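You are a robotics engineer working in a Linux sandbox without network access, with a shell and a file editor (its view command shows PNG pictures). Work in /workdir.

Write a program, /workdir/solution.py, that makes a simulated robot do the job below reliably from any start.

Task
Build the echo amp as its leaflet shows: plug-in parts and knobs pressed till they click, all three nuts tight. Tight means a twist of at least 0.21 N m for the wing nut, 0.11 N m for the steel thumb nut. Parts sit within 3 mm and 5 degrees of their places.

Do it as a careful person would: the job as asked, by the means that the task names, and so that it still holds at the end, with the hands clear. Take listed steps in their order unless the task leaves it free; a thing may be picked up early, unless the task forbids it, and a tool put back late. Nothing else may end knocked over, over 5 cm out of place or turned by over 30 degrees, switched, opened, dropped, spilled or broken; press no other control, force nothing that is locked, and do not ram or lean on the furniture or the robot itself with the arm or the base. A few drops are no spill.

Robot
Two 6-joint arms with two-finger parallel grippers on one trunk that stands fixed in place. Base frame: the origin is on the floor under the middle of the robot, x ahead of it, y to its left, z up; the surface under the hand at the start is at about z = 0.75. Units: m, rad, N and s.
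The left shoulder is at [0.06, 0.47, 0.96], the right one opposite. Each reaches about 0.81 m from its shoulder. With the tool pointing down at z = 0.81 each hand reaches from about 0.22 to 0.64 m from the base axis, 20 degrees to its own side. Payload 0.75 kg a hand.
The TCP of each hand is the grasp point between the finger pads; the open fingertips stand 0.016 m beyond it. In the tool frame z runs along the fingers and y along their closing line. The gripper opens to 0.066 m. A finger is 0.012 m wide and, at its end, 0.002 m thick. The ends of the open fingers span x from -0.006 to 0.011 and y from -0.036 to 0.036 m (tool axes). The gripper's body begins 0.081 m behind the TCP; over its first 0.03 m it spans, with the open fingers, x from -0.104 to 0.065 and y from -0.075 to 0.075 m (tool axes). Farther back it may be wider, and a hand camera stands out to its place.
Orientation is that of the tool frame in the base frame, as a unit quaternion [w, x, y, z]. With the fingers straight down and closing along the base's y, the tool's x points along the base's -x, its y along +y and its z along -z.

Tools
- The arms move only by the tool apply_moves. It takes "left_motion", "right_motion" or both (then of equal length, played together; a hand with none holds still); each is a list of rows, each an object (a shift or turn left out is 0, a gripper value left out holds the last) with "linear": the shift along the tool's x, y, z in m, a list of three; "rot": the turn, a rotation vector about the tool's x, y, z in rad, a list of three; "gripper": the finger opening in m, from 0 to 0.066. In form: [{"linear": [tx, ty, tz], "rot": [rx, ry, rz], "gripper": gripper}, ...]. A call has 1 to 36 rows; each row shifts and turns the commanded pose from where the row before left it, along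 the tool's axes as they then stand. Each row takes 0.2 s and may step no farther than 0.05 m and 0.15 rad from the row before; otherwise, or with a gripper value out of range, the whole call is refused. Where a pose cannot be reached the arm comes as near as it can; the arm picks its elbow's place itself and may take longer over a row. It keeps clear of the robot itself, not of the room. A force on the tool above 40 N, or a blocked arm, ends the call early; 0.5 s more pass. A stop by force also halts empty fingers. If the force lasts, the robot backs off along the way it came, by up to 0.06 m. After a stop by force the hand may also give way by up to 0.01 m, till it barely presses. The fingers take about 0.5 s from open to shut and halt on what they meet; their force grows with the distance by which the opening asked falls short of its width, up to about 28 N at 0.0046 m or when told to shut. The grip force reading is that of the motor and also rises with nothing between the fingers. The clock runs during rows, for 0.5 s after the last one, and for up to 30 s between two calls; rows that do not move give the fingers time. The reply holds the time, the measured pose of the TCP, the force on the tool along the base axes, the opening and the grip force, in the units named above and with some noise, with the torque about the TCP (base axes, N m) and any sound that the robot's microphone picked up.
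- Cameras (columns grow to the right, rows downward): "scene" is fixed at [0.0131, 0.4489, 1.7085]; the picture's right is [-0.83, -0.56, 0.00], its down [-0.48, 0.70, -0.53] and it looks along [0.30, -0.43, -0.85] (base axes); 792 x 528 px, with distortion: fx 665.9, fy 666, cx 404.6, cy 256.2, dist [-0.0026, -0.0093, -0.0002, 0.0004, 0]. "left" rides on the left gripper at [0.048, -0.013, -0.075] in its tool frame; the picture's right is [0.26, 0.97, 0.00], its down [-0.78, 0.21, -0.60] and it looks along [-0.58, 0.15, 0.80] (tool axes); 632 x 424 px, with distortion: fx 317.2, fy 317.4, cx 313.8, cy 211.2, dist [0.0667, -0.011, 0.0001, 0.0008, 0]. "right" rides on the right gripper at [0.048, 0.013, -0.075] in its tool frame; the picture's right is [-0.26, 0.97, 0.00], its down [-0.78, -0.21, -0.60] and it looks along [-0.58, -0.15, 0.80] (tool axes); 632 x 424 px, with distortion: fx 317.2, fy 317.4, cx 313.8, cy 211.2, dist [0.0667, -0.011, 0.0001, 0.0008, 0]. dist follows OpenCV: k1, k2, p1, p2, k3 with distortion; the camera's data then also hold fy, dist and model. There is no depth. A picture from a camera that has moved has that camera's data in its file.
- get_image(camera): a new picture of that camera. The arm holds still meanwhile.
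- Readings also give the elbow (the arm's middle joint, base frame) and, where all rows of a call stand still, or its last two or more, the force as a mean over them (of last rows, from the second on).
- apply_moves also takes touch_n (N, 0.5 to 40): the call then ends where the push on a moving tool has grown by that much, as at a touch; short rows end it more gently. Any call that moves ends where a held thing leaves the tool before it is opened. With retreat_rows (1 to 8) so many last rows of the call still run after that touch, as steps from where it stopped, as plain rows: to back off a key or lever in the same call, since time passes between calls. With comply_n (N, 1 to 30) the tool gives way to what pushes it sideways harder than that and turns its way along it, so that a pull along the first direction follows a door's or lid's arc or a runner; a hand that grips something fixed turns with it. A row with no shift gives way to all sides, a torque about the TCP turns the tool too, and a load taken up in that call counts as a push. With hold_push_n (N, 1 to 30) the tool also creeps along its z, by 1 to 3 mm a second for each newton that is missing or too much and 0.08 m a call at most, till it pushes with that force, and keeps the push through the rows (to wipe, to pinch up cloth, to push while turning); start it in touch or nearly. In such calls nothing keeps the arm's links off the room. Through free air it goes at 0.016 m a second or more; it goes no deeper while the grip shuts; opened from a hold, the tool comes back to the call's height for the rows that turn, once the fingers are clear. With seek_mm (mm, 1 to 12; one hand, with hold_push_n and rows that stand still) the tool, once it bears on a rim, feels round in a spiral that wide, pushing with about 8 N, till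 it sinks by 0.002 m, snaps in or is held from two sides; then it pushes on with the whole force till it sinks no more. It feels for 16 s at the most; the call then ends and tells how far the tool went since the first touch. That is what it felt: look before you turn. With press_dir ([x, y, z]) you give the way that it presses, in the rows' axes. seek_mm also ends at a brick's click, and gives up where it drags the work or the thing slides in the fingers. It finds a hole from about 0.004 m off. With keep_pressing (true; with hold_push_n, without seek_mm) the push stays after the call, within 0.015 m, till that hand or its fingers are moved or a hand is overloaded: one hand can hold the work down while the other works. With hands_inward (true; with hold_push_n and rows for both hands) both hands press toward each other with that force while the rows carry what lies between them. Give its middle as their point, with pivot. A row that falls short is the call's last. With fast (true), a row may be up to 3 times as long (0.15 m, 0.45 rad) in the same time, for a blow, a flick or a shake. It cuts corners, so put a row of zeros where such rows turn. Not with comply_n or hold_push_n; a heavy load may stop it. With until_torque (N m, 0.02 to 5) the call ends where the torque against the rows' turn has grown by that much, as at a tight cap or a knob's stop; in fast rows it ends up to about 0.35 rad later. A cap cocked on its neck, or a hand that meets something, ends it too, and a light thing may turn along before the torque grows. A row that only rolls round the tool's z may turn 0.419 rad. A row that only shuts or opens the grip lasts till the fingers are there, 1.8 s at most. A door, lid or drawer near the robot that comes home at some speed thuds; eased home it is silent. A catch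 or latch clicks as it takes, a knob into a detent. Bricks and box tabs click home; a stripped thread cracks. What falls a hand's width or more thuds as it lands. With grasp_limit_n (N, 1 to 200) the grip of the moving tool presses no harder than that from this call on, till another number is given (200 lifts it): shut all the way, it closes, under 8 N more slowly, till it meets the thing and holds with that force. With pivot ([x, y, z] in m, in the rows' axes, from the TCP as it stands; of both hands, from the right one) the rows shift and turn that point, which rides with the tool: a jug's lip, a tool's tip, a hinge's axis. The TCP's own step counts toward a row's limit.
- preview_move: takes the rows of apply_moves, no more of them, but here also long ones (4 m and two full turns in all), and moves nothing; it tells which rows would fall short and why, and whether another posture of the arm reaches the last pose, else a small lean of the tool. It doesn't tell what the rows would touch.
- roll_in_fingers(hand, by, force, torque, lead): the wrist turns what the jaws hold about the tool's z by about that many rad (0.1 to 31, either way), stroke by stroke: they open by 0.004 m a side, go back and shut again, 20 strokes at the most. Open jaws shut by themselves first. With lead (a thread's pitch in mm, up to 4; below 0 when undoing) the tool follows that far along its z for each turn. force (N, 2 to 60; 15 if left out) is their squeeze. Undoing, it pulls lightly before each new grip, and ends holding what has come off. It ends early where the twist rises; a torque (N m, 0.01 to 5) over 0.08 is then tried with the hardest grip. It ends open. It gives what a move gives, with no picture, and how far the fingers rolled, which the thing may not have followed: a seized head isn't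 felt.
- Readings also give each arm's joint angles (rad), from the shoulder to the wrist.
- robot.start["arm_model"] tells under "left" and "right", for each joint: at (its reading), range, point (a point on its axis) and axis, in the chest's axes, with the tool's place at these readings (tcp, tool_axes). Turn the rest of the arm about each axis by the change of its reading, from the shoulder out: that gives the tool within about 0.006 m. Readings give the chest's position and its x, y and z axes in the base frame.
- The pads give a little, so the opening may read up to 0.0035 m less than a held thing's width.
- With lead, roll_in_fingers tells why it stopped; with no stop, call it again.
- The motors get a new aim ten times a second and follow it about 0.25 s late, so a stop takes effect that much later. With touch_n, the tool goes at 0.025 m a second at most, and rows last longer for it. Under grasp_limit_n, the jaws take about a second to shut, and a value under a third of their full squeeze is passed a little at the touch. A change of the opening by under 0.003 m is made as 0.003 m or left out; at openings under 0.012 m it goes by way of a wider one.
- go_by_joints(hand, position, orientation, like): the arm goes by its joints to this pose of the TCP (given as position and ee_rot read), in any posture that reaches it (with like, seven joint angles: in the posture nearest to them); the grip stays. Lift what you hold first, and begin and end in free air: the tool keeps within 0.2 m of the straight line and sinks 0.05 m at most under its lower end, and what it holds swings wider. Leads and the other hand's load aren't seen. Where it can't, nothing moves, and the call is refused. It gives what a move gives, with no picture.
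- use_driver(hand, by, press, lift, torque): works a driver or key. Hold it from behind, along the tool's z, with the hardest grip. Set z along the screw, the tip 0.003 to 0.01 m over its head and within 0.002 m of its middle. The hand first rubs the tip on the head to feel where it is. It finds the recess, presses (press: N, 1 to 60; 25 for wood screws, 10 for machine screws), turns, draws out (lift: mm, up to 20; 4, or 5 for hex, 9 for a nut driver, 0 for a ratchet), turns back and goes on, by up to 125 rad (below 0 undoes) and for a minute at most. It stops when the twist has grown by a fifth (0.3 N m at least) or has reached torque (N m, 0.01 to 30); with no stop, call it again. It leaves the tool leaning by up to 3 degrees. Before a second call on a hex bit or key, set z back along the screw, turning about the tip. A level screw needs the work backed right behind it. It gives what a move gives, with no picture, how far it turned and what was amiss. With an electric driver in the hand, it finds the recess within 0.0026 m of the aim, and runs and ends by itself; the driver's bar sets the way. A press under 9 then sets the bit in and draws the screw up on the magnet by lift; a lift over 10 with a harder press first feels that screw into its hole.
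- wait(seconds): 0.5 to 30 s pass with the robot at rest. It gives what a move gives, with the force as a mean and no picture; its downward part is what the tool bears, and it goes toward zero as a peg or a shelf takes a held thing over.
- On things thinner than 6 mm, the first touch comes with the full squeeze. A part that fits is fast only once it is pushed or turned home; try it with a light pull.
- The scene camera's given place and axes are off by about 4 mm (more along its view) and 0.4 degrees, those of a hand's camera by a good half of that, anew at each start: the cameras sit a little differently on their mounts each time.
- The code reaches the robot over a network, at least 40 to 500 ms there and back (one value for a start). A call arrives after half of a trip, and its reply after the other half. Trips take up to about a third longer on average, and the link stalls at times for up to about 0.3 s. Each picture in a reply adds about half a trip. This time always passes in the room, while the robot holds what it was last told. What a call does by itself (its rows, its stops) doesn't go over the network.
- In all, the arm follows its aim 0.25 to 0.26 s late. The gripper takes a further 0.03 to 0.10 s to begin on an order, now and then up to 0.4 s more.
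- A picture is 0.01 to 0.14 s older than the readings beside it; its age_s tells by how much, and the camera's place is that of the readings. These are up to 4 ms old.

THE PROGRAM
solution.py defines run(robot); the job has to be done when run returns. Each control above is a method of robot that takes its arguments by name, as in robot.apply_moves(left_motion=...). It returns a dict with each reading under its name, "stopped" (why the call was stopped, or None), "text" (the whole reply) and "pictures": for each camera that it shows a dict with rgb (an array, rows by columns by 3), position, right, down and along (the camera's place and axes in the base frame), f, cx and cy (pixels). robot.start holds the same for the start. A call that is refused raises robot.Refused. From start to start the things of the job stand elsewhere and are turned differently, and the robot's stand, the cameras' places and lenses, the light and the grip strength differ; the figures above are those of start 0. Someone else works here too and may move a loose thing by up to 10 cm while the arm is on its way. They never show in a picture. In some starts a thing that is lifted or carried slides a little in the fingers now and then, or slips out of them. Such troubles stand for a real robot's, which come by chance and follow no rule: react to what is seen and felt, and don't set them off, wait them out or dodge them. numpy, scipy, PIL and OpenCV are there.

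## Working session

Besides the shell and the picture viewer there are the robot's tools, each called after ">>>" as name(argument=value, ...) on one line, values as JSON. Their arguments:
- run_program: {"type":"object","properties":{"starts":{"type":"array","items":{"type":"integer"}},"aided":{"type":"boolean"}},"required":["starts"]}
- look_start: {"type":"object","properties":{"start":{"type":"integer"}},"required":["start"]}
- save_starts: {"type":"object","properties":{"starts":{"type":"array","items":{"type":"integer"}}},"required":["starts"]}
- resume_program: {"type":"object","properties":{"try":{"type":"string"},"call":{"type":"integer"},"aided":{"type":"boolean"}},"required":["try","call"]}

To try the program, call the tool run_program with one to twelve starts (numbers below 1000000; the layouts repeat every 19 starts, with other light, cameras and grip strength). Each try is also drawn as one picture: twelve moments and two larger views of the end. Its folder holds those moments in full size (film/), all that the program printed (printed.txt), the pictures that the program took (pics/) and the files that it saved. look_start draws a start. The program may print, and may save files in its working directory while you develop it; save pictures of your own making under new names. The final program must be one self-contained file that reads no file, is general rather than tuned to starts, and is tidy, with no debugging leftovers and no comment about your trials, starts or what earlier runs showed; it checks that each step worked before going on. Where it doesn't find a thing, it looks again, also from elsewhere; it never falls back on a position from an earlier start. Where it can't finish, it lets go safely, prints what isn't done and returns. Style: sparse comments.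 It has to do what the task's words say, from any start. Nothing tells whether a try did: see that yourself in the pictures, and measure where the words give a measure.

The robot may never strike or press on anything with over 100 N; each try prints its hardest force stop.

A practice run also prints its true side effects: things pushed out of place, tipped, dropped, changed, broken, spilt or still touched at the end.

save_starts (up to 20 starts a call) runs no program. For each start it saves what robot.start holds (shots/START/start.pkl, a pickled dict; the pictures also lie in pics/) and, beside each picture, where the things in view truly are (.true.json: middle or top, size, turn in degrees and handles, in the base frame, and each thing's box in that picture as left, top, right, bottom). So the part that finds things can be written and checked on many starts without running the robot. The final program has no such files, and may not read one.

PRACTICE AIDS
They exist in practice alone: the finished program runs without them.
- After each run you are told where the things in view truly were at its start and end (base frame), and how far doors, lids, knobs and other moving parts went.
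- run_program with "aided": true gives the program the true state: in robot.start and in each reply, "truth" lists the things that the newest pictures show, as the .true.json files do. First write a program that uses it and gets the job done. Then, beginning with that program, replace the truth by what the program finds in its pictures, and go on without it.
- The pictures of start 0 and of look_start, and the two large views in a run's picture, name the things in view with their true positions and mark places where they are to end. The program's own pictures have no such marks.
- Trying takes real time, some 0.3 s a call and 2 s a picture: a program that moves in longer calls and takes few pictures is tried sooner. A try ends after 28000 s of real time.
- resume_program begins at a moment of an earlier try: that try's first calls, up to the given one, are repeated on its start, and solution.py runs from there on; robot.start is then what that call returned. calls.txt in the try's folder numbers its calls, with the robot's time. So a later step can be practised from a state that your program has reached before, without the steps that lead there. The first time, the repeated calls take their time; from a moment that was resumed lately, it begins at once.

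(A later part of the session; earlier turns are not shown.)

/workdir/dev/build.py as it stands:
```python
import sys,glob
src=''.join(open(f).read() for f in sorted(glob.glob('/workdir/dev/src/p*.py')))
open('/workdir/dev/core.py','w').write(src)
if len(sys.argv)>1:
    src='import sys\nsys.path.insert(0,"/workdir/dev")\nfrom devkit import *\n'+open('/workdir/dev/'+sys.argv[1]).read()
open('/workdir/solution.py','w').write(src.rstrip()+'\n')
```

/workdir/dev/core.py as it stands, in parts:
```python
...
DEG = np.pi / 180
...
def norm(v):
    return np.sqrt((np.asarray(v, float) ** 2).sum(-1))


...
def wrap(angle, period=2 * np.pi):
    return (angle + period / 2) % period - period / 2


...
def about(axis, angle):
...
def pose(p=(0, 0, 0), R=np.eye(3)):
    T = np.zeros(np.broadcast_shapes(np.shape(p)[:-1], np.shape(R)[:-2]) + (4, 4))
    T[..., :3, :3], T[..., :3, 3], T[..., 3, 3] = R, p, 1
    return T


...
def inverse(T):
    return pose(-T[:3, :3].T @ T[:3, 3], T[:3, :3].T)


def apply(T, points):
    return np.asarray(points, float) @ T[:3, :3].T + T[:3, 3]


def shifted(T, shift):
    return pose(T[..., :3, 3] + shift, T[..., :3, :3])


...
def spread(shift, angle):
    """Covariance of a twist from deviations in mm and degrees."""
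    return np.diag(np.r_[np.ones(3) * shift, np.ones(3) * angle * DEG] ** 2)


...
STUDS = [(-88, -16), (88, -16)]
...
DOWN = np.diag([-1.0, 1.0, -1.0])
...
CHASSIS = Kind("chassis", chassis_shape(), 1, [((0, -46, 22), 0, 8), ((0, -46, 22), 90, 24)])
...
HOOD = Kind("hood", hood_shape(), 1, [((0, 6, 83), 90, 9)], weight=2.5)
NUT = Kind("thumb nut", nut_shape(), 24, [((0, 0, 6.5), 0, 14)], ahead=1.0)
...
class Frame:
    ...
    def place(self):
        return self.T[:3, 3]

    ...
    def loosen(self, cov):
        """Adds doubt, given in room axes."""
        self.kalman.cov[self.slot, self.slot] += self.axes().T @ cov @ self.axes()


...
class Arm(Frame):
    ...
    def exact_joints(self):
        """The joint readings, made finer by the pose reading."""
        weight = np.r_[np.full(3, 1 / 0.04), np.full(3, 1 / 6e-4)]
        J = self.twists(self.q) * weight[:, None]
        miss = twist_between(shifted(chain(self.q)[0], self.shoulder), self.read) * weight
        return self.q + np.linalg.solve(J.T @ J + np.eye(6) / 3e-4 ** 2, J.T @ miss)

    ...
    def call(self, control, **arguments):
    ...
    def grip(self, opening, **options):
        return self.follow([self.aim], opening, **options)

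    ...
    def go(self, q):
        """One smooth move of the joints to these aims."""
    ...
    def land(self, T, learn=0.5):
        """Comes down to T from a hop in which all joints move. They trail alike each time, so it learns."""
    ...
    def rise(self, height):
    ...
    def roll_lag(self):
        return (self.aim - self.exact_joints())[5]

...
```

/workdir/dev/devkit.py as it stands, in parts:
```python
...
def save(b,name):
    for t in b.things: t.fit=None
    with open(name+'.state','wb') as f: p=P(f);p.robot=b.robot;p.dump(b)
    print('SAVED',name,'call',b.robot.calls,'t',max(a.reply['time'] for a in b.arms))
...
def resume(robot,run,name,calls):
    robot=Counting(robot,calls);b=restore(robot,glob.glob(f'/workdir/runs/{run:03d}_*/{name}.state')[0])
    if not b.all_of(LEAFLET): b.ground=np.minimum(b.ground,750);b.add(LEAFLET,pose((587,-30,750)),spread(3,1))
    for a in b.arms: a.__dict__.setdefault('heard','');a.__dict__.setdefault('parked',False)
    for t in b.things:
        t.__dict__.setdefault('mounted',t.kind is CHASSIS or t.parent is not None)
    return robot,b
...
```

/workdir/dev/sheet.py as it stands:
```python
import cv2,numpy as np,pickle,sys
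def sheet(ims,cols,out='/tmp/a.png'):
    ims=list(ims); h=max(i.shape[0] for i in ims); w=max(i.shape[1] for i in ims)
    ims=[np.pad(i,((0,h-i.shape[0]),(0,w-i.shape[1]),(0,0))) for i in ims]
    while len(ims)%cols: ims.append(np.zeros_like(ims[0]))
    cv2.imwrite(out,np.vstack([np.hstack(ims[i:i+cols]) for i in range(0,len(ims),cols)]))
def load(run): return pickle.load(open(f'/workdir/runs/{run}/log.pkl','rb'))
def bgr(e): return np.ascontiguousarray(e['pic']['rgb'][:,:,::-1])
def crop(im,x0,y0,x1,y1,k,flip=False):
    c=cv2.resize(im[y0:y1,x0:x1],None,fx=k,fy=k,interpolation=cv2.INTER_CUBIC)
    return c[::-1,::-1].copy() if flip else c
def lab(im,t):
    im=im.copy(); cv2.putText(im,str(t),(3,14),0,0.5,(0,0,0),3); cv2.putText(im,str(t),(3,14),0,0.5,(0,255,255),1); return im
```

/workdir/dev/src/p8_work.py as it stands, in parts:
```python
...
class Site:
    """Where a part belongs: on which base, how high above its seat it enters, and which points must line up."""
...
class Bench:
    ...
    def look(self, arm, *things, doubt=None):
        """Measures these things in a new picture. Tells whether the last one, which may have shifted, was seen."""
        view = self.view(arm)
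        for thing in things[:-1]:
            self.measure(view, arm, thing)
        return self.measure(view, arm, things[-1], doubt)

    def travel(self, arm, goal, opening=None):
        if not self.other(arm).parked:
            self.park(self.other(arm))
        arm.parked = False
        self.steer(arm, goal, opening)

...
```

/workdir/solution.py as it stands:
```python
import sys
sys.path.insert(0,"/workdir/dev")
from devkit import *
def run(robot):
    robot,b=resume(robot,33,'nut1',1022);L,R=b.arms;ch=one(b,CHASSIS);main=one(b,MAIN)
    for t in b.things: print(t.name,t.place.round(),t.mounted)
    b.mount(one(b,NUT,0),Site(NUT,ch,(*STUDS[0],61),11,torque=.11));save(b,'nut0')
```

>>> resume_program(try="033_start0", call=1022)

```text
start 0: the program ran to its end; ended at 1484 s after 151 calls; force stops 0; side effects: none; picture: runs/035_start0/film.png
truly, at the start (base frame, m): amplifier chassis middle [0.466, -0.03, 0.786], turned -88.0 degrees; ring transformer middle [0.346, 0.15, 0.763], turned -51.0 degrees; clamp disc middle [0.307, -0.032, 0.754], turned -39.0 degrees; main board middle [0.513, -0.228, 0.764], turned -90.0 degrees; tone board middle [0.512, -0.314, 0.772], turned 0.0 degrees; amplifier hood middle [0.488, 0.214, 0.795], turned 89.0 degrees; wing nut middle [0.394, 0.392, 0.757], turned -120.0 degrees; capacitor middle [0.454, -0.504, 0.758], turned 93.0 degrees; capacitor middle [0.373, -0.202, 0.758], turned 28.0 degrees; heat sink middle [0.578, -0.266, 0.757], turned -21.0 degrees; relay middle [0.313, -0.348, 0.758], turned 6.0 degrees; blue player module middle [0.311, -0.207, 0.769], turned -108.0 degrees; red radio module middle [0.297, -0.25, 0.769], turned -108.0 degrees; flat fuse middle [0.597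, -0.384, 0.753], turned 28.0 degrees; steel thumb nut middle [0.325, -0.513, 0.755], turned -107.0 degrees; steel thumb nut middle [0.387, -0.346, 0.755], turned -18.0 degrees
truly, at the end (base frame, m): amplifier chassis middle [0.348, -0.015, 0.786], turned -88.0 degrees; tone board middle [0.302, -0.016, 0.802], turned -88.0 degrees; amplifier hood middle [0.347, -0.015, 0.802], turned -88.0 degrees; steel thumb nut middle [0.329, 0.073, 0.818], turned -76.0 degrees; steel thumb nut middle [0.335, -0.103, 0.816], turned -170.0 degrees; amplifier knob middle [0.514, 0.354, 0.758], turned -56.0 degrees; amplifier knob middle [0.6, 0.216, 0.758], turned -84.0 degrees; amplifier knob middle [0.511, 0.402, 0.758], turned -126.0 degrees; short white lead middle [0.313, -0.585, 0.752]; short white lead middle [0.395, -0.585, 0.752]; short white lead middle [0.477, -0.585, 0.752]; narrow white plug middle [0.334, -0.671, 0.753], turned 93.0 degrees; wide white plug middle [0.292, -0.672, 0.754], turned -90.0 degrees; wide white plug middle [0.374, -0.672, 0.754], turned -90.0 degrees; amplifier leaflet middle [0.632, -0.028, 0.897], turned -90.0 degrees; narrow white plug middle [0.416, -0.671, 0.753], turned 93.0 degrees
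chassis [348. -15. 750.] True
ring transformer [376.  48. 758.] True
clamp disc [376.  48. 783.] True
main board [379. -49. 768.] True
tone board [302. -17. 780.] True
hood [347. -15. 757.] True
wing nut [376.  47. 792.] True
capacitor [390.  -8. 769.] True
capacitor [366.  -9. 769.] True
heat sink [397. -50. 769.] True
relay [394. -89. 770.] True
blue module [368. -36. 769.] True
red module [369. -62. 769.] True
fuse [371. -88. 770.] True
thumb nut [ 325. -513.  750.] False
thumb nut [ 335. -104.  811.] True
rack [ 297. -250.  750.] False
knob [598. 216. 750.] False
knob [512. 354. 750.] False
knob [512. 403. 750.] False
knob [314. 244. 750.] False
leaflet [587. -30. 750.] False
PLAN thumb nut right grip 5 14 tilt 24 at [ 325. -513.  750.] stop (array([480.,   0., 750.]), 0) 0.1s
  v0 r|thumb 1.00/64 2.9mm 0.0
  v1 r|thumb 0.91/60 0.2mm 0.0
  v2 r|thumb 0.98/61 0.3mm 0.5
  v3 r|thumb 0.93/57 0.1mm 0.5
  v4 r|thumb 1.00/64 1.2mm 0.1
PLAN thumb nut left grip 3 14 tilt 16 at [480.  -1. 750.] stop (array([430., 190., 750.]), 0) 0.1s
  v5 l|thumb 0.97/68 1.2mm 0.0
  v6 l|thumb 0.93/66 0.3mm 0.1
  v7 l|thumb 1.00/66 1.4mm 1.3
  v8 l|thumb 0.97/63 0.2mm 0.3
  v9 l|thumb 0.87/60 0.3mm 0.0
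PLAN thumb nut left grip 0 14 tilt 0 at [430. 190. 750.] stop None 0.0s
  v10 l|thumb 0.85/64 0.4mm 0.0
  v11 l|thumb 0.91/71 0.2mm 0.0
  v12 l|thumb 0.90/60 1.5mm 2.2
  v13 l|chass NO 1.00/8 0.0mm 0.0|main  NO 0.00/0 0.0mm 0.0|tone  NO 0.92/11 0.0mm 0.0|hood 0.81/52 0.3mm 0.0|thumb 0.99/66 0.7mm 1.2
  v14 l|chass NO 0.00/0 0.0mm 0.0|main  NO 0.00/0 0.0mm 0.0|tone  NO 0.00/0 0.0mm 0.0|hood 0.78/52 0.2mm 0.0|thumb 0.98/65 0.2mm 0.3
   enter 0 0 [ 0.32 12.95] [1.32 8.13]
   stroke 0 [1.7 2.3] 12.7 [ 6.  6.  6. 10.]
   stroke 1 [2.2 1.4] 12.4 [ 6.  6.  6. 10.  6.  7.  4.  6.]
   stroke 2 [1.1 2. ] 12.4 [10.  6.  7.  4.  6.  7. 15.  4.  8.]
   stroke 3 [1.6 1.2] 12.7 [ 6.  7. 15.  4.  8.  7.  5. 10.  9.]
   stroke 4 [1.4 0.5] 12.4 [ 7.  3.  4.  5.  1.  5.  5.  7. 11.]
   stroke 5 [ 1.7 -0.3] 12.4 [6. 5. 0. 5. 7. 3. 6. 9. 3.]
   stroke 6 [ 1.6 -0.4] 12.7 [ 1.  8.  7.  4.  7. -1.  6.  3. 11.]
   tight 7 [ 8.  7.  4.  7. -1.  6.  3. 11.  4.  5.  2.  7. 25. 31.]
   seat [ 0.85 -0.77]
  v15 l|chass 0.95/42 0.2mm 0.0|thumb 0.97/67 1.2mm 3.3
   left [1.14 0.15]
SAVED nut0 call 1173 t 1483.5
```

View /tmp/a.png

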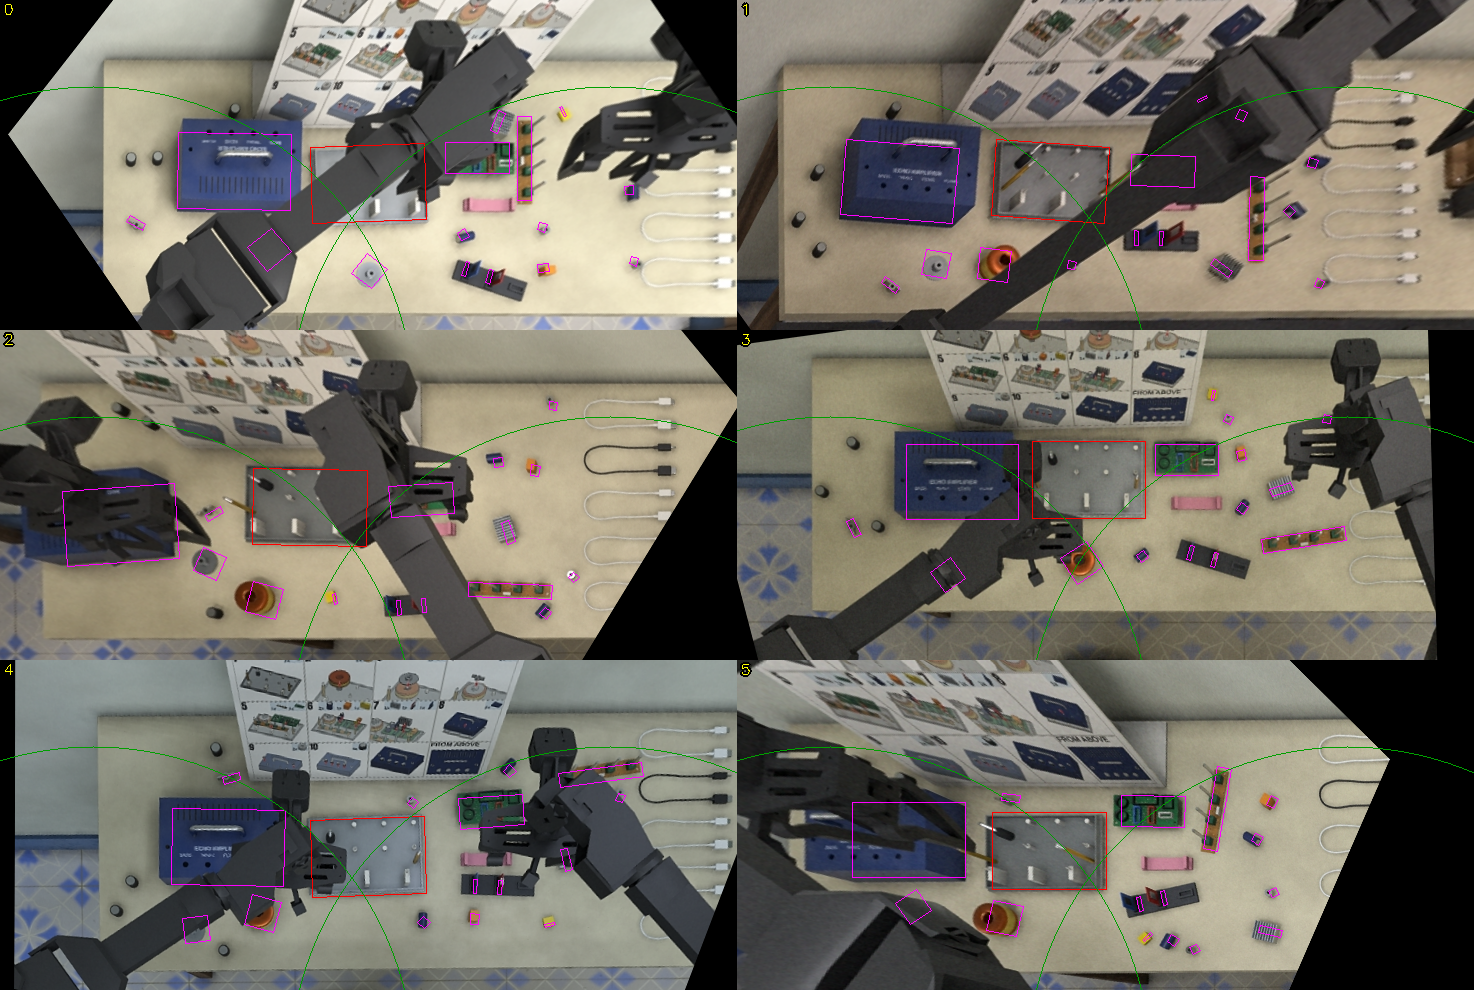

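```bash
cd /workdir/dev; cat jl.py; python3 jl.py 35 1440 1490 | cut -c1-200; python3 show.py 35 C 13 14 15
```

```text
import sys;sys.path.insert(0,'/workdir/dev')
from show import *
def jlog(run):
    out=[];f=open(run_dir(run)+'/joints.log','rb')
    while 1:
        try: out.append(pickle.load(f))
        except EOFError: return out
if __name__=='__main__':
    t0,t1=map(float,sys.argv[2:4])
    for e in jlog(sys.argv[1]):
        if t0<=e['t']<=t1: print(e['t'],e['hand'][0],e['control'][:5],e['T'][:3,3].round(1),'lag',((e['aim']-e['q'])*1e3).round(0),'F',e['F'],'gap',round(e['gap'],1),(e['stop'] or '')[20:60])
1441.0 l go_by [329.5  72.8 828.8] lag [-2. -6. -2. -0. -3.  0.] F [ 2.2 -0.9  5.8] gap 12.7 
1442.1 l go_by [329.4  72.7 828.7] lag [-2. -6. -2. -0. -3.  5.] F [-0.2  0.2  5.3] gap 12.7 
1443.2 l go_by [329.4  72.7 828.7] lag [-2. -6. -2. -0. -3.  7.] F [-0.3  1.6  5. ] gap 12.7 
1444.3 l go_by [329.5  72.8 828.6] lag [-2. -6. -2. -0. -3.  3.] F [ 2.1 -2.4  7.4] gap 12.7 
1445.5 l go_by [329.4  72.7 828.6] lag [-1. -6. -3. -1. -2.  6.] F [ 2.2 -2.   4.1] gap 12.7 
1446.6 l go_by [329.4  72.7 828.5] lag [-1. -6. -2. -0. -2.  9.] F [ 2.3 -0.8  4.2] gap 12.4 
1447.7 l go_by [329.3  72.9 828.4] lag [-2. -6. -3.  0. -1.  3.] F [ 0.5 -0.2  5.8] gap 12.4 
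1449.6 l apply [329.1  73.  828.5] lag [-1. -6. -3. -0. -3.  1.] F [-1.1  1.5  0.8] gap 23.6 
1452.8 l go_by [329.6  72.6 828.1] lag [-1. -8. -2. -2. -2. -4.] F [-0.2  1.6  2.9] gap 23.2 
1453.7 l go_by [330.2  72.  842.1] lag [  0. -34. -14.   0.   4.  -3.] F [-0.5  0.2 -6.6] gap 23.6 
1454.6 l go_by [330.   72.1 830. ] lag [ -5.  -4.  -1.   9.  -3. -13.] F [ 1.2 -0.8  3.7] gap 23.6 
1455.7 l apply [329.3  72.8 828.7] lag [-3. -5. -4.  4. -1. -6.] F [-2.1  0.9  5.1] gap 12.7 
1456.8 l go_by [329.3  72.7 828.6] lag [-1. -5. -4. -1. -1.  1.] F [ 1.  -1.4  5.7] gap 12.7 
1457.9 l go_by [329.4  72.7 828.5] lag [-1. -5. -4. -1. -1.  8.] F [-0.2 -0.6  6.8] gap 12.7 
1459.0 l go_by [329.4  72.6 828.5] lag [-1. -5. -4. -0. -1.  7.] F [0.2 0.4 4.8] gap 12.7 
1460.1 l go_by [329.3  72.5 828.4] lag [-1. -6. -4. -1. -1.  4.] F [ 0.1 -0.7  6.5] gap 12.7 
1461.2 l go_by [329.2  72.5 828.4] lag [-1. -6. -4. -0. -1.  7.] F [-1.9  3.3  4. ] gap 12.7 
1462.4 l go_by [329.3  72.6 828.3] lag [-1. -6. -4.  1. -1. -1.] F [ 1.1 -1.   3.8] gap 12.7 
1463.5 l go_by [329.2  72.6 828.2] lag [-1. -6. -4.  0. -1.  6.] F [ 0.7 -0.2  2.4] gap 12.7 
1464.6 l go_by [329.2  72.7 828.5] lag [-1. -6. -4.  1. -1.  3.] F [ 2.3 -3.2  6.4] gap 12.4 
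1465.7 l go_by [329.1  72.9 828.5] lag [-1. -6. -4.  1. -2. 11.] F [-2.5  2.6  4.6] gap 12.7 
1467.6 l apply [328.8  73.1 828.7] lag [-1. -5. -4.  1. -4.  8.] F [ 2.4 -3.1  0.9] gap 23.6 
1470.8 l go_by [329.2  72.6 828.3] lag [-1. -6. -4. -1. -1. -7.] F [1.  0.  3.6] gap 23.6 
1471.7 l go_by [329.8  71.8 842. ] lag [  4. -33. -15.  -9.   6.   7.] F [ 0.9 -0.5 -6.3] gap 23.6 
1472.6 l go_by [329.   71.4 829.4] lag [ -2.  -9.   6.   6. -11.  -7.] F [ 1.  -1.   4.4] gap 23.6 
1473.6 l apply [328.8  72.1 828.7] lag [-2. -8.  2.  4. -7. -7.] F [ 3.9 -4.2  9. ] gap 12.4 
1474.8 l go_by [328.7  72.3 828.5] lag [-1. -7. -0.  2. -6.  4.] F [ 0.4 -0.3  5.9] gap 12.7 
1475.9 l go_by [328.8  72.5 828.4] lag [-2. -7. -1.  2. -6.  5.] F [-2.9  4.8  4.3] gap 12.7 
1477.0 l go_by [328.9  72.6 828.3] lag [-2. -7. -1.  1. -6.  2.] F [-1.1  2.5  4.9] gap 12.7 
1478.1 l go_by [329.2  72.9 828.3] lag [-2. -7. -1.  1. -6.  7.] F [-1.7  1.3  6.1] gap 12.7 
1479.2 l go_by [329.4  73.  828.3] lag [-3. -7. -1.  1. -6. 25.] F [0.4 0.9 7.5] gap 12.7 
1480.2 l go_by [329.4  73.  828.3] lag [-3. -7. -1.  1. -6. 31.] F [-2.2  2.6  6.3] gap 12.7 
1481.1 l go_by [329.5  73.1 828.3] lag [-0.  0. -0. -0. -0. -7.] F [-0.2 -0.2  8. ] gap 12.7 
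1482.6 l apply [325.9  70.8 828.9] lag [ 8.  1.  0.  1. -2. -2.] F [ 0.7 -3.9  3.2] gap 31.3 
1483.5 l go_by [326.7  70.9 864.6] lag [ -2. -35. -12.   5.   1.  -4.] F [ 0.9 -0.5 -5.6] gap 31.6 
```

View /tmp/a.png

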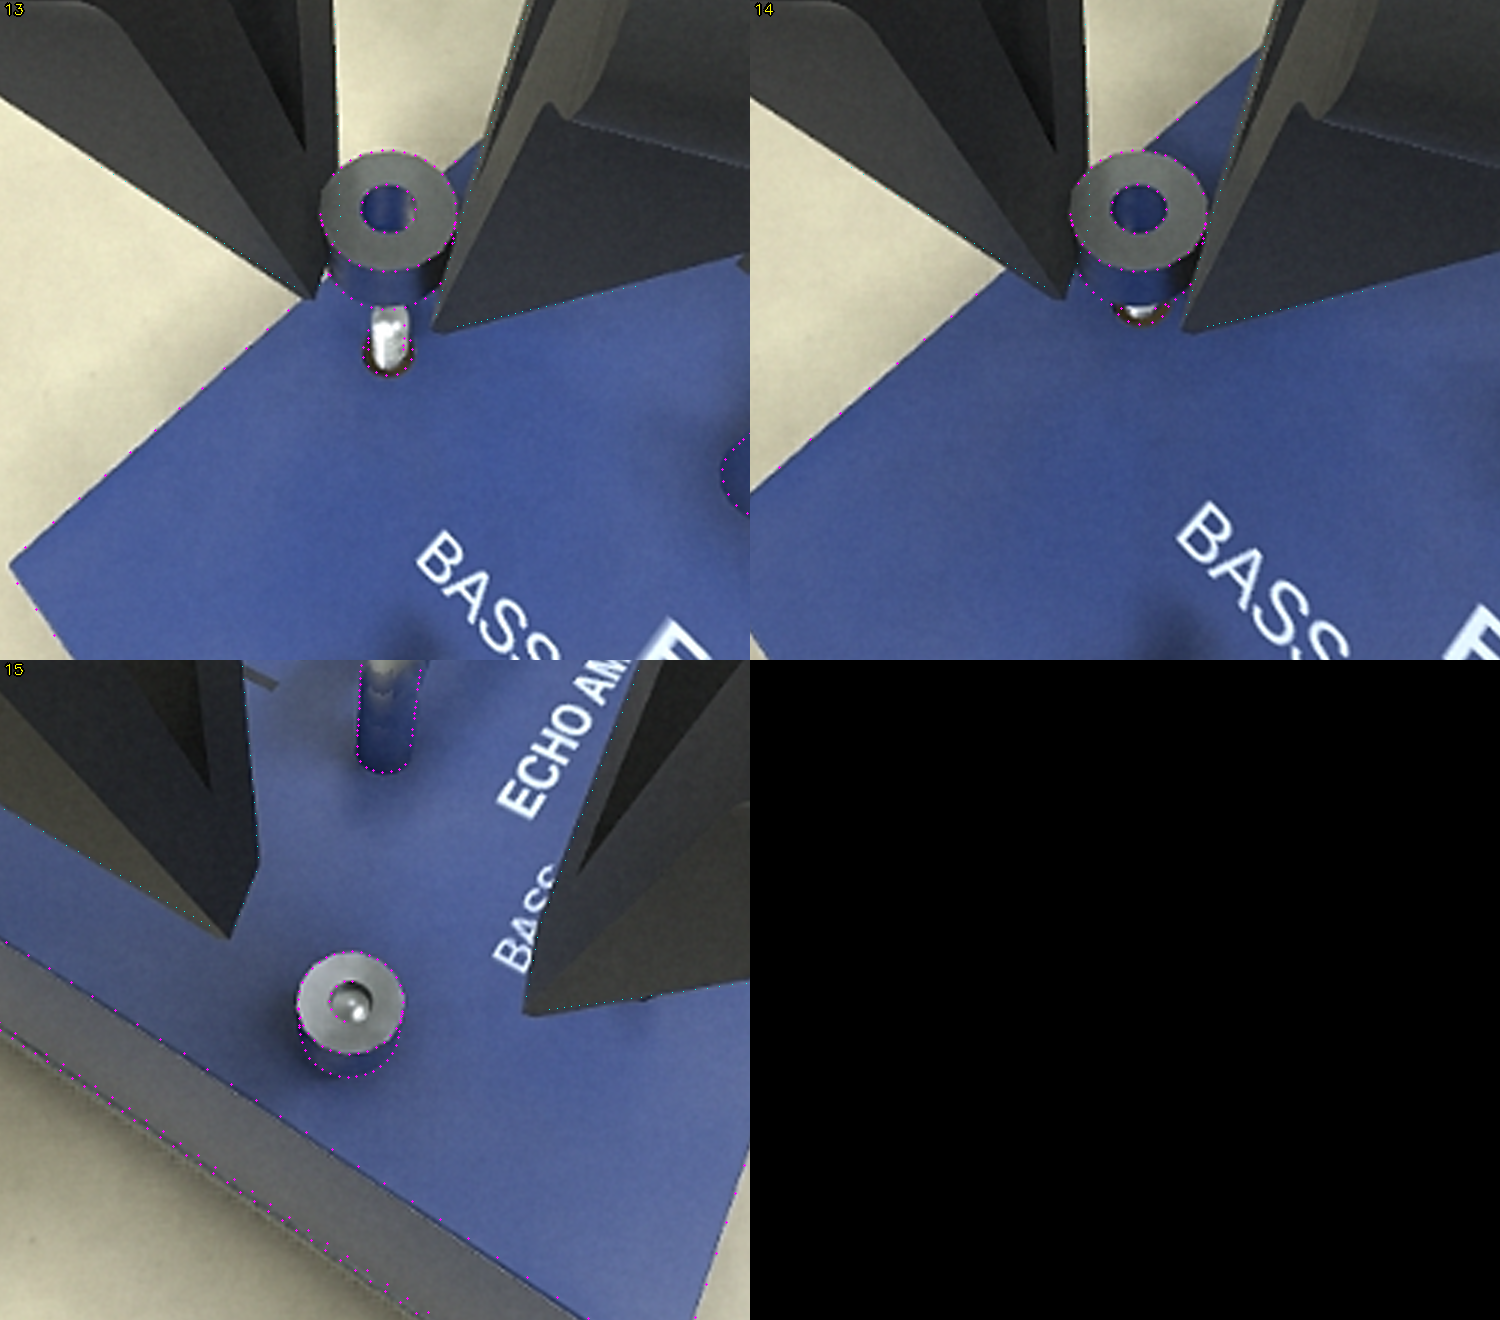

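```bash
cd /workdir/dev; cat > e14.py <<'EOF'
def run(robot):
    robot,b=resume(robot,35,'nut0',1173);L,R=b.arms;ch=one(b,CHASSIS);hood=one(b,HOOD);nut=one(b,NUT,0)
    arm=L;site=Site(NUT,ch,(*STUDS[0],61),11,torque=.11)
    nut.loosen(spread(2,1))
    for yaw in (-1.2,0,1.2):
        T=pose(site.T[:3,3]+(0,0,45),about(Z,yaw)@DOWN)
        b.travel(arm,T,30);b.look(arm,hood,nut);rel(nut,site.T)
    home=pose(site.T[:3,3]+(0,0,16+5.5),about(Z,1.2)@DOWN);home=shifted(home,-home[:3,0]*1)
    roll=np.eye(6)[5]
    for stroke in range(7):
        for _ in range(3):
            arm.land(home)
            if norm(arm.place-home[:3,3])<1: break
        arm.grip(0);q=arm.aim;lags=[];zs=[]
        for k in range(1,13):
            arm.go(q+roll*k*np.pi/12);lags.append(arm.roll_lag()*1e3);zs.append(arm.place[2]-16-site.T[2,3])
            if lags[-1]>30: break
        print(stroke,np.round(lags),np.round(zs,1),arm.gap)
        arm.go(arm.exact_joints());arm.grip(24);arm.go(q)
    arm.rise(30);nut.loosen(spread(2,1))
    for yaw in (-1.2,0,1.2):
        T=pose(site.T[:3,3]+(0,0,45),about(Z,yaw)@DOWN)
        b.travel(arm,T,30);b.look(arm,hood,nut);rel(nut,site.T)
    save(b,'nut0')
EOF
python3 build.py e14.py
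```

```text
(no output)
```

>>> resume_program(try="035_start0", call=1173)

```text
start 0: the program ran to its end; ended at 1663 s after 143 calls; force stops 0; side effects: none; picture: runs/036_start0/film.png
truly, at the start (base frame, m): amplifier chassis middle [0.466, -0.03, 0.786], turned -88.0 degrees; ring transformer middle [0.346, 0.15, 0.763], turned -51.0 degrees; clamp disc middle [0.307, -0.032, 0.754], turned -39.0 degrees; main board middle [0.513, -0.228, 0.764], turned -90.0 degrees; tone board middle [0.512, -0.314, 0.772], turned 0.0 degrees; amplifier hood middle [0.488, 0.214, 0.795], turned 89.0 degrees; wing nut middle [0.394, 0.392, 0.757], turned -120.0 degrees; capacitor middle [0.454, -0.504, 0.758], turned 93.0 degrees; capacitor middle [0.373, -0.202, 0.758], turned 28.0 degrees; heat sink middle [0.578, -0.266, 0.757], turned -21.0 degrees; relay middle [0.313, -0.348, 0.758], turned 6.0 degrees; blue player module middle [0.311, -0.207, 0.769], turned -108.0 degrees; red radio module middle [0.297, -0.25, 0.769], turned -108.0 degrees; flat fuse middle [0.597, -0.384, 0.753], turned 28.0 degrees; steel thumb nut middle [0.325, -0.513, 0.755], turned -107.0 degrees; steel thumb nut middle [0.387, -0.346, 0.755], turned -18.0 degrees
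truly, at the end (base frame, m): amplifier chassis middle [0.348, -0.015, 0.786], turned -88.0 degrees; tone board middle [0.302, -0.016, 0.802], turned -88.0 degrees; amplifier hood middle [0.348, -0.015, 0.802], turned -88.0 degrees; steel thumb nut middle [0.329, 0.073, 0.816], turned -178.0 degrees; steel thumb nut middle [0.335, -0.103, 0.816], turned -170.0 degrees; amplifier knob middle [0.514, 0.354, 0.758], turned -56.0 degrees; amplifier knob middle [0.6, 0.216, 0.758], turned -84.0 degrees; amplifier knob middle [0.511, 0.402, 0.758], turned -126.0 degrees; amplifier knob middle [0.314, 0.245, 0.758], turned -101.0 degrees; short white lead middle [0.313, -0.585, 0.752]; short white lead middle [0.395, -0.585, 0.752]; short white lead middle [0.477, -0.585, 0.752]; narrow white plug middle [0.334, -0.671, 0.753], turned 93.0 degrees; wide white plug middle [0.292, -0.672, 0.754], turned -90.0 degrees; wide white plug middle [0.374, -0.672, 0.754], turned -90.0 degrees; amplifier leaflet middle [0.632, -0.028, 0.897], turned -90.0 degrees
  v0 l|hood 0.96/161 0.2mm 0.2|thumb 0.94/65 0.2mm 0.2
   rel [0.9  1.15 0.17] rot [  2.7  -2.1 -70. ]
  v1 l|hood 0.95/57 0.1mm 0.0|thumb 0.74/56 1.8mm 0.2
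   rel [0.22 0.71 1.68] rot [  2.5  -2.  -70. ]
  v2 l|hood 0.90/54 0.2mm 0.0|thumb 0.78/60 0.2mm 0.4
   rel [0.11 0.66 1.87] rot [  2.4  -1.6 -70. ]
0 [7. 2. 1. 6. 8. 8. 4. 1. 3. 3. 7. 8.] [5.2 5.2 5.2 5.2 5.  5.  5.  5.1 5.1 5.  4.9 4.8] 12.7
1 [ 9.  2.  7.  9.  8.  3.  7.  6.  6. -2.  5.  5.] [4.7 4.7 4.8 4.9 4.7 4.6 4.8 4.8 4.7 4.7 4.4 4.4] 12.7
2 [ 3.  6.  3.  6.  5.  4. -1. -1.  3.  7. -0.  6.] [4.5 4.5 4.3 4.4 4.4 4.4 4.4 4.4 4.3 4.3 4.2 4.2] 12.7
3 [ 5.  7.  4.  5.  5.  3.  7.  5. 11.  7.  0.  5.] [5.5 5.5 5.2 5.3 5.3 5.5 5.5 5.5 5.4 5.3 5.2 5.2] 12.4
4 [ 1.  3.  1.  3.  8. 14. 11. 20. 11. 13. 16. 11.] [4.8 4.7 4.7 4.6 4.7 4.5 4.6 4.5 4.4 4.3 4.  3.8] 12.4
5 [16. 22. 12. 18. 14. 13. 14. 16. 11.  7. -5. -5.] [4.2 4.2 4.1 4.2 4.1 4.1 3.9 3.5 3.4 3.3 2.4 2.3] 6.2
    #1305 go_by_joints t=1640.7 stop=stopped (left hand): the held thing left the tool; the commanded pose is now the measured one ['stopped (left hand): the held thing left the tool; the commanded pose is now the measured one']
6 [16. 16. 15. 14. 18. 11. 15. 17. 10.  7. -0.  0.] [5.  5.  4.8 5.2 4.8 4.9 4.7 4.2 4.1 3.7 3.7 3.4] 0.0
  v3 l|hood 0.96/160 0.1mm 0.0|thumb 0.98/49 1.4mm 0.5
   rel [-0.03  0.55  0.51] rot [  1.9  -1.4 -70. ]
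  v4 l|hood 0.96/56 0.1mm 0.0|thumb 0.82/56 0.6mm 0.4
   rel [ 0.09  0.61 -0.06] rot [  1.7  -1.1 -69.9]
  v5 l|hood 0.94/56 0.2mm 0.0|thumb 0.77/53 0.2mm 0.1
   rel [0.02 0.54 0.08] rot [  1.5  -1.1 -69.9]
SAVED nut0 call 1316 t 1662.4
```

```bash
cd /workdir/dev
cat > e14.py <<'EOF'
def run(robot):
    robot,b=resume(robot,36,'nut0',1316);L,R=b.arms;ch=one(b,CHASSIS);hood=one(b,HOOD);nut=one(b,NUT,0)
    arm=L;site=Site(NUT,ch,(*STUDS[0],61),11,torque=.11);roll=np.eye(6)[5]
    def yaw():
        robot.get_image(camera='left')
        return [t['yaw'] for t in robot.truth if 'thumb' in t['name'] and t['centre'][1]>0][0]
    def grab(h,x):
        home=pose(site.T[:3,3]+(0,0,16+h),about(Z,.6)@DOWN);home=shifted(home,-home[:3,0]*x)
        for _ in range(4):
            arm.land(home)
            if norm(arm.place-home[:3,3])<.8: break
        arm.grip(0);print('grab',h,x,'at',apply(inverse(arm.T),site.T[:3,3]).round(1),arm.gap,arm.reply['left_gripper_force'],yaw())
        return arm.aim
    def drop(q): arm.go(arm.exact_joints());arm.grip(24);arm.go(q)
    def ramp(q,angles,every=1):
        out=[];r0=arm.exact_joints()[5]
        for i,a in enumerate(angles):
            arm.go(q+roll*a);out.append((round((arm.exact_joints()[5]-r0)/DEG),round(arm.roll_lag()*1e3),round(yaw()) if i%every==every-1 else ''))
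        print(' '.join(f'{a}/{l}/{y}' for a,l,y in out),arm.gap)
    b.travel(arm,pose(site.T[:3,3]+(0,0,45),about(Z,.6)@DOWN),24)
    q=grab(3.2,2);ramp(q,-np.arange(1,9)*.08);ramp(q,-.64+np.arange(1,21)*.06);drop(q)
    q=grab(3.2,3);ramp(q,np.arange(1,13)*.03,3);drop(q)
    q=grab(3.2,2);ramp(q,[.4,.8],1);drop(q)
    q=grab(3.2,2)
    r=arm.call('roll_in_fingers',hand='left',by=1.5,force=40,torque=.25);print(yaw())
EOF
python3 build.py e14.py
```

```text
(no output)
```

>>> resume_program(try="036_start0", call=1316, aided=true)

```text
start 0: the program ran to its end; ended at 1749 s after 109 calls; force stops 0; side effects: none; picture: runs/037_start0/film.png
truly, at the start (base frame, m): amplifier chassis middle [0.466, -0.03, 0.786], turned -88.0 degrees; ring transformer middle [0.346, 0.15, 0.763], turned -51.0 degrees; clamp disc middle [0.307, -0.032, 0.754], turned -39.0 degrees; main board middle [0.513, -0.228, 0.764], turned -90.0 degrees; tone board middle [0.512, -0.314, 0.772], turned 0.0 degrees; amplifier hood middle [0.488, 0.214, 0.795], turned 89.0 degrees; wing nut middle [0.394, 0.392, 0.757], turned -120.0 degrees; capacitor middle [0.454, -0.504, 0.758], turned 93.0 degrees; capacitor middle [0.373, -0.202, 0.758], turned 28.0 degrees; heat sink middle [0.578, -0.266, 0.757], turned -21.0 degrees; relay middle [0.313, -0.348, 0.758], turned 6.0 degrees; blue player module middle [0.311, -0.207, 0.769], turned -108.0 degrees; red radio module middle [0.297, -0.25, 0.769], turned -108.0 degrees; flat fuse middle [0.597, -0.384, 0.753], turned 28.0 degrees; steel thumb nut middle [0.325, -0.513, 0.755], turned -107.0 degrees; steel thumb nut middle [0.387, -0.346, 0.755], turned -18.0 degrees
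truly, at the end (base frame, m): amplifier chassis middle [0.348, -0.014, 0.786], turned -88.0 degrees; tone board middle [0.302, -0.015, 0.802], turned -88.0 degrees; amplifier hood middle [0.347, -0.015, 0.802], turned -88.0 degrees; steel thumb nut middle [0.329, 0.073, 0.816], turned 180.0 degrees; steel thumb nut middle [0.335, -0.103, 0.816], turned -170.0 degrees; amplifier knob middle [0.514, 0.354, 0.758], turned -56.0 degrees; amplifier knob middle [0.6, 0.216, 0.758], turned -84.0 degrees; amplifier knob middle [0.511, 0.402, 0.758], turned -126.0 degrees; short white lead middle [0.313, -0.585, 0.752]; short white lead middle [0.395, -0.585, 0.752]; short white lead middle [0.477, -0.585, 0.752]; narrow white plug middle [0.334, -0.671, 0.753], turned 93.0 degrees; wide white plug middle [0.292, -0.672, 0.754], turned -90.0 degrees; wide white plug middle [0.374, -0.672, 0.754], turned -90.0 degrees; amplifier leaflet middle [0.632, -0.028, 0.897], turned -90.0 degrees; narrow white plug middle [0.416, -0.671, 0.753], turned 93.0 degrees
grab 3.2 2 at [ 2.2 -0.1 18.7] 12.7 27.9 -177.0
-4/-15/-177 -8/-17/-177 -13/-17/-177 -18/-18/-176 -22/-16/-176 -27/-17/-176 -31/-21/-175 -36/-15/-174 13.0
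2/13/-174 5/14/-174 9/15/-174 12/10/-175 15/18/-175 19/15/-175 22/16/-175 26/16/-175 29/19/-175 32/23/-176 36/18/-176 39/24/-176 43/18/-177 46/17/-177 50/10/-177 53/11/-177 57/14/-177 60/19/-177 64/13/-177 67/14/-177 12.7
grab 3.2 3 at [ 4.1 -0.6 18.8] 12.7 28.3 -177.0
1/18/ 2/21/ 4/19/-178 6/19/ 8/16/ 9/16/-179 11/14/ 13/10/ 15/16/-179 17/9/ 18/11/ 20/18/-179 13.0
grab 3.2 2 at [ 2.4 -0.3 18.5] 12.7 28.5 -179.0
22/10/-179 45/19/-179 12.7
grab 3.2 2 at [ 3.3 -0.3 18.5] 12.7 28.3 -179.0
    #1424 roll_in_fingers t=1748.9 stop=None ['fingers rolled: 1.501', 'strokes: 2']
180.0
```

```bash
cd /workdir/dev; python3 - <<'EOF'
s=open('e14.py').read()
i=s.index("    q=grab(3.2,2);ramp(q,-np")
s=s[:i]+'''    for k in range(5):
        q=grab(3.2,2.5);y0=yaw();ramp(q,-np.arange(1,9)*.15,2)
        if abs(wrap(yaw()-y0,360))>25: break
        drop(q)
    drop(q);q=grab(3.2,2.5);ramp(q,np.arange(1,25)*.05);drop(q)
    for k in range(2):
        q=grab(3.2,2.5);ramp(q,np.arange(1,7)*.2,2);drop(q)
    for k in range(2):
        q=grab(3.2,2.5)
        arm.call('apply_moves',left_motion=[{'rot':[0,0,.4]}]*3);arm.aim=q+roll*1.2;print('rows',yaw(),arm.gap,arm.roll_lag());drop(q)
    for k in range(2):
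        q=grab(3.2,2.5);arm.call('wait',seconds=.5);arm.go(q+roll*.03);arm.call('wait',seconds=20);print('wait',yaw(),arm.gap,arm.roll_lag());drop(q)
    for k in range(3):
        q=grab(3.2,2.5);arm.grip(24)
        arm.call('apply_moves',left_motion=[{'rot':[0,0,.4],'gripper':0}]*4);arm.opening=0;arm.aim=q+roll*1.6;print('impact',yaw(),arm.gap,arm.roll_lag());drop(q)
'''
open('e14.py','w').write(s)
EOF
python3 build.py e14.py
```

```text
(no output)
```

>>> resume_program(try="036_start0", call=1316, aided=true)

```text
start 0: the program ran to its end; ended at 1892 s after 224 calls; force stops 0; side effects: none; picture: runs/038_start0/film.png
truly, at the start (base frame, m): amplifier chassis middle [0.466, -0.03, 0.786], turned -88.0 degrees; ring transformer middle [0.346, 0.15, 0.763], turned -51.0 degrees; clamp disc middle [0.307, -0.032, 0.754], turned -39.0 degrees; main board middle [0.513, -0.228, 0.764], turned -90.0 degrees; tone board middle [0.512, -0.314, 0.772], turned 0.0 degrees; amplifier hood middle [0.488, 0.214, 0.795], turned 89.0 degrees; wing nut middle [0.394, 0.392, 0.757], turned -120.0 degrees; capacitor middle [0.454, -0.504, 0.758], turned 93.0 degrees; capacitor middle [0.373, -0.202, 0.758], turned 28.0 degrees; heat sink middle [0.578, -0.266, 0.757], turned -21.0 degrees; relay middle [0.313, -0.348, 0.758], turned 6.0 degrees; blue player module middle [0.311, -0.207, 0.769], turned -108.0 degrees; red radio module middle [0.297, -0.25, 0.769], turned -108.0 degrees; flat fuse middle [0.597, -0.384, 0.753], turned 28.0 degrees; steel thumb nut middle [0.325, -0.513, 0.755], turned -107.0 degrees; steel thumb nut middle [0.387, -0.346, 0.755], turned -18.0 degrees
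truly, at the end (base frame, m): amplifier chassis middle [0.348, -0.013, 0.786], turned -88.0 degrees; tone board middle [0.301, -0.015, 0.802], turned -88.0 degrees; amplifier hood middle [0.347, -0.014, 0.802], turned -88.0 degrees; steel thumb nut middle [0.328, 0.074, 0.816], turned -176.0 degrees; steel thumb nut middle [0.335, -0.102, 0.816], turned -169.0 degrees; amplifier knob middle [0.514, 0.354, 0.758], turned -56.0 degrees; amplifier knob middle [0.6, 0.216, 0.758], turned -84.0 degrees; amplifier knob middle [0.511, 0.402, 0.758], turned -126.0 degrees; short white lead middle [0.313, -0.585, 0.752]; short white lead middle [0.395, -0.585, 0.752]; short white lead middle [0.477, -0.585, 0.752]; narrow white plug middle [0.334, -0.671, 0.753], turned 93.0 degrees; wide white plug middle [0.292, -0.672, 0.754], turned -90.0 degrees; wide white plug middle [0.374, -0.672, 0.754], turned -90.0 degrees; amplifier leaflet middle [0.632, -0.028, 0.897], turned -90.0 degrees; narrow white plug middle [0.416, -0.671, 0.753], turned 93.0 degrees
grab 3.2 2.5 at [ 3.2 -0.4 17.7] 12.7 27.9 -177.0
-8/-17/ -17/-13/-177 -25/-21/ -33/-18/-176 -43/-9/ -51/-14/-175 -59/-17/ -68/-14/-175 12.7
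grab 3.2 2.5 at [ 2.4 -0.2 18.1] 13.0 28.0 -175.0
-8/-17/ -17/-19/-174 -25/-20/ -34/-20/-173 -43/-15/ -51/-13/-172 -59/-22/ -68/-18/-170 12.7
grab 3.2 2.5 at [ 2.8 -0.2 18.4] 13.0 27.8 -170.0
-8/-15/ -17/-14/-170 -25/-20/ -33/-26/-169 -42/-22/ -51/-18/-153 -60/-14/ -68/-14/-136 12.7
grab 3.2 2.5 at [ 3.1 -0.4 19. ] 12.7 27.6 -135.0
2/4/-138 5/6/-140 8/6/-143 11/9/-146 14/5/-149 16/8/-152 19/19/-154 22/17/-157 24/18/-160 27/18/-162 30/22/-164 33/16/-166 36/17/-167 39/17/-167 42/16/-168 45/14/-168 47/15/-168 51/9/-168 54/9/-168 56/10/-168 59/13/-169 62/12/-169 65/15/-169 67/19/-169 12.7
grab 3.2 2.5 at [ 3.2 -0.3 18.6] 13.0 28.0 -169.0
11/9/ 22/17/-170 33/18/ 45/14/-171 57/11/ 68/12/-171 12.7
grab 3.2 2.5 at [ 2.8 -0.3 18.6] 13.0 27.9 -171.0
10/12/ 22/9/-171 33/16/ 44/20/-172 56/14/ 68/12/-172 12.7
grab 3.2 2.5 at [ 2.6 -0.1 17.5] 13.0 27.8 -172.0
rows -173.0 12.7 0.01835621756610234
grab 3.2 2.5 at [ 3.1 -0.2 18.9] 12.7 28.4 -173.0
rows -173.0 12.7 0.01575666785343488
grab 3.2 2.5 at [ 3.  -0.  18.3] 12.7 28.0 -173.0
wait -174.0 13.0 0.00881378537881261
grab 3.2 2.5 at [ 3.3 -0.2 18.1] 12.7 28.3 -174.0
wait -174.0 12.7 0.007739173252606424
grab 3.2 2.5 at [ 2.9 -0.1 18.5] 13.0 28.2 -174.0
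impact -175.0 13.0 0.01990568289704764
grab 3.2 2.5 at [ 2.6 -0.5 18.5] 13.0 28.4 -175.0
impact -175.0 13.0 0.014110818754119576
grab 3.2 2.5 at [ 3.  -1.1 18. ] 13.0 28.2 -175.0
impact -176.0 13.0 0.02126462493101653
```

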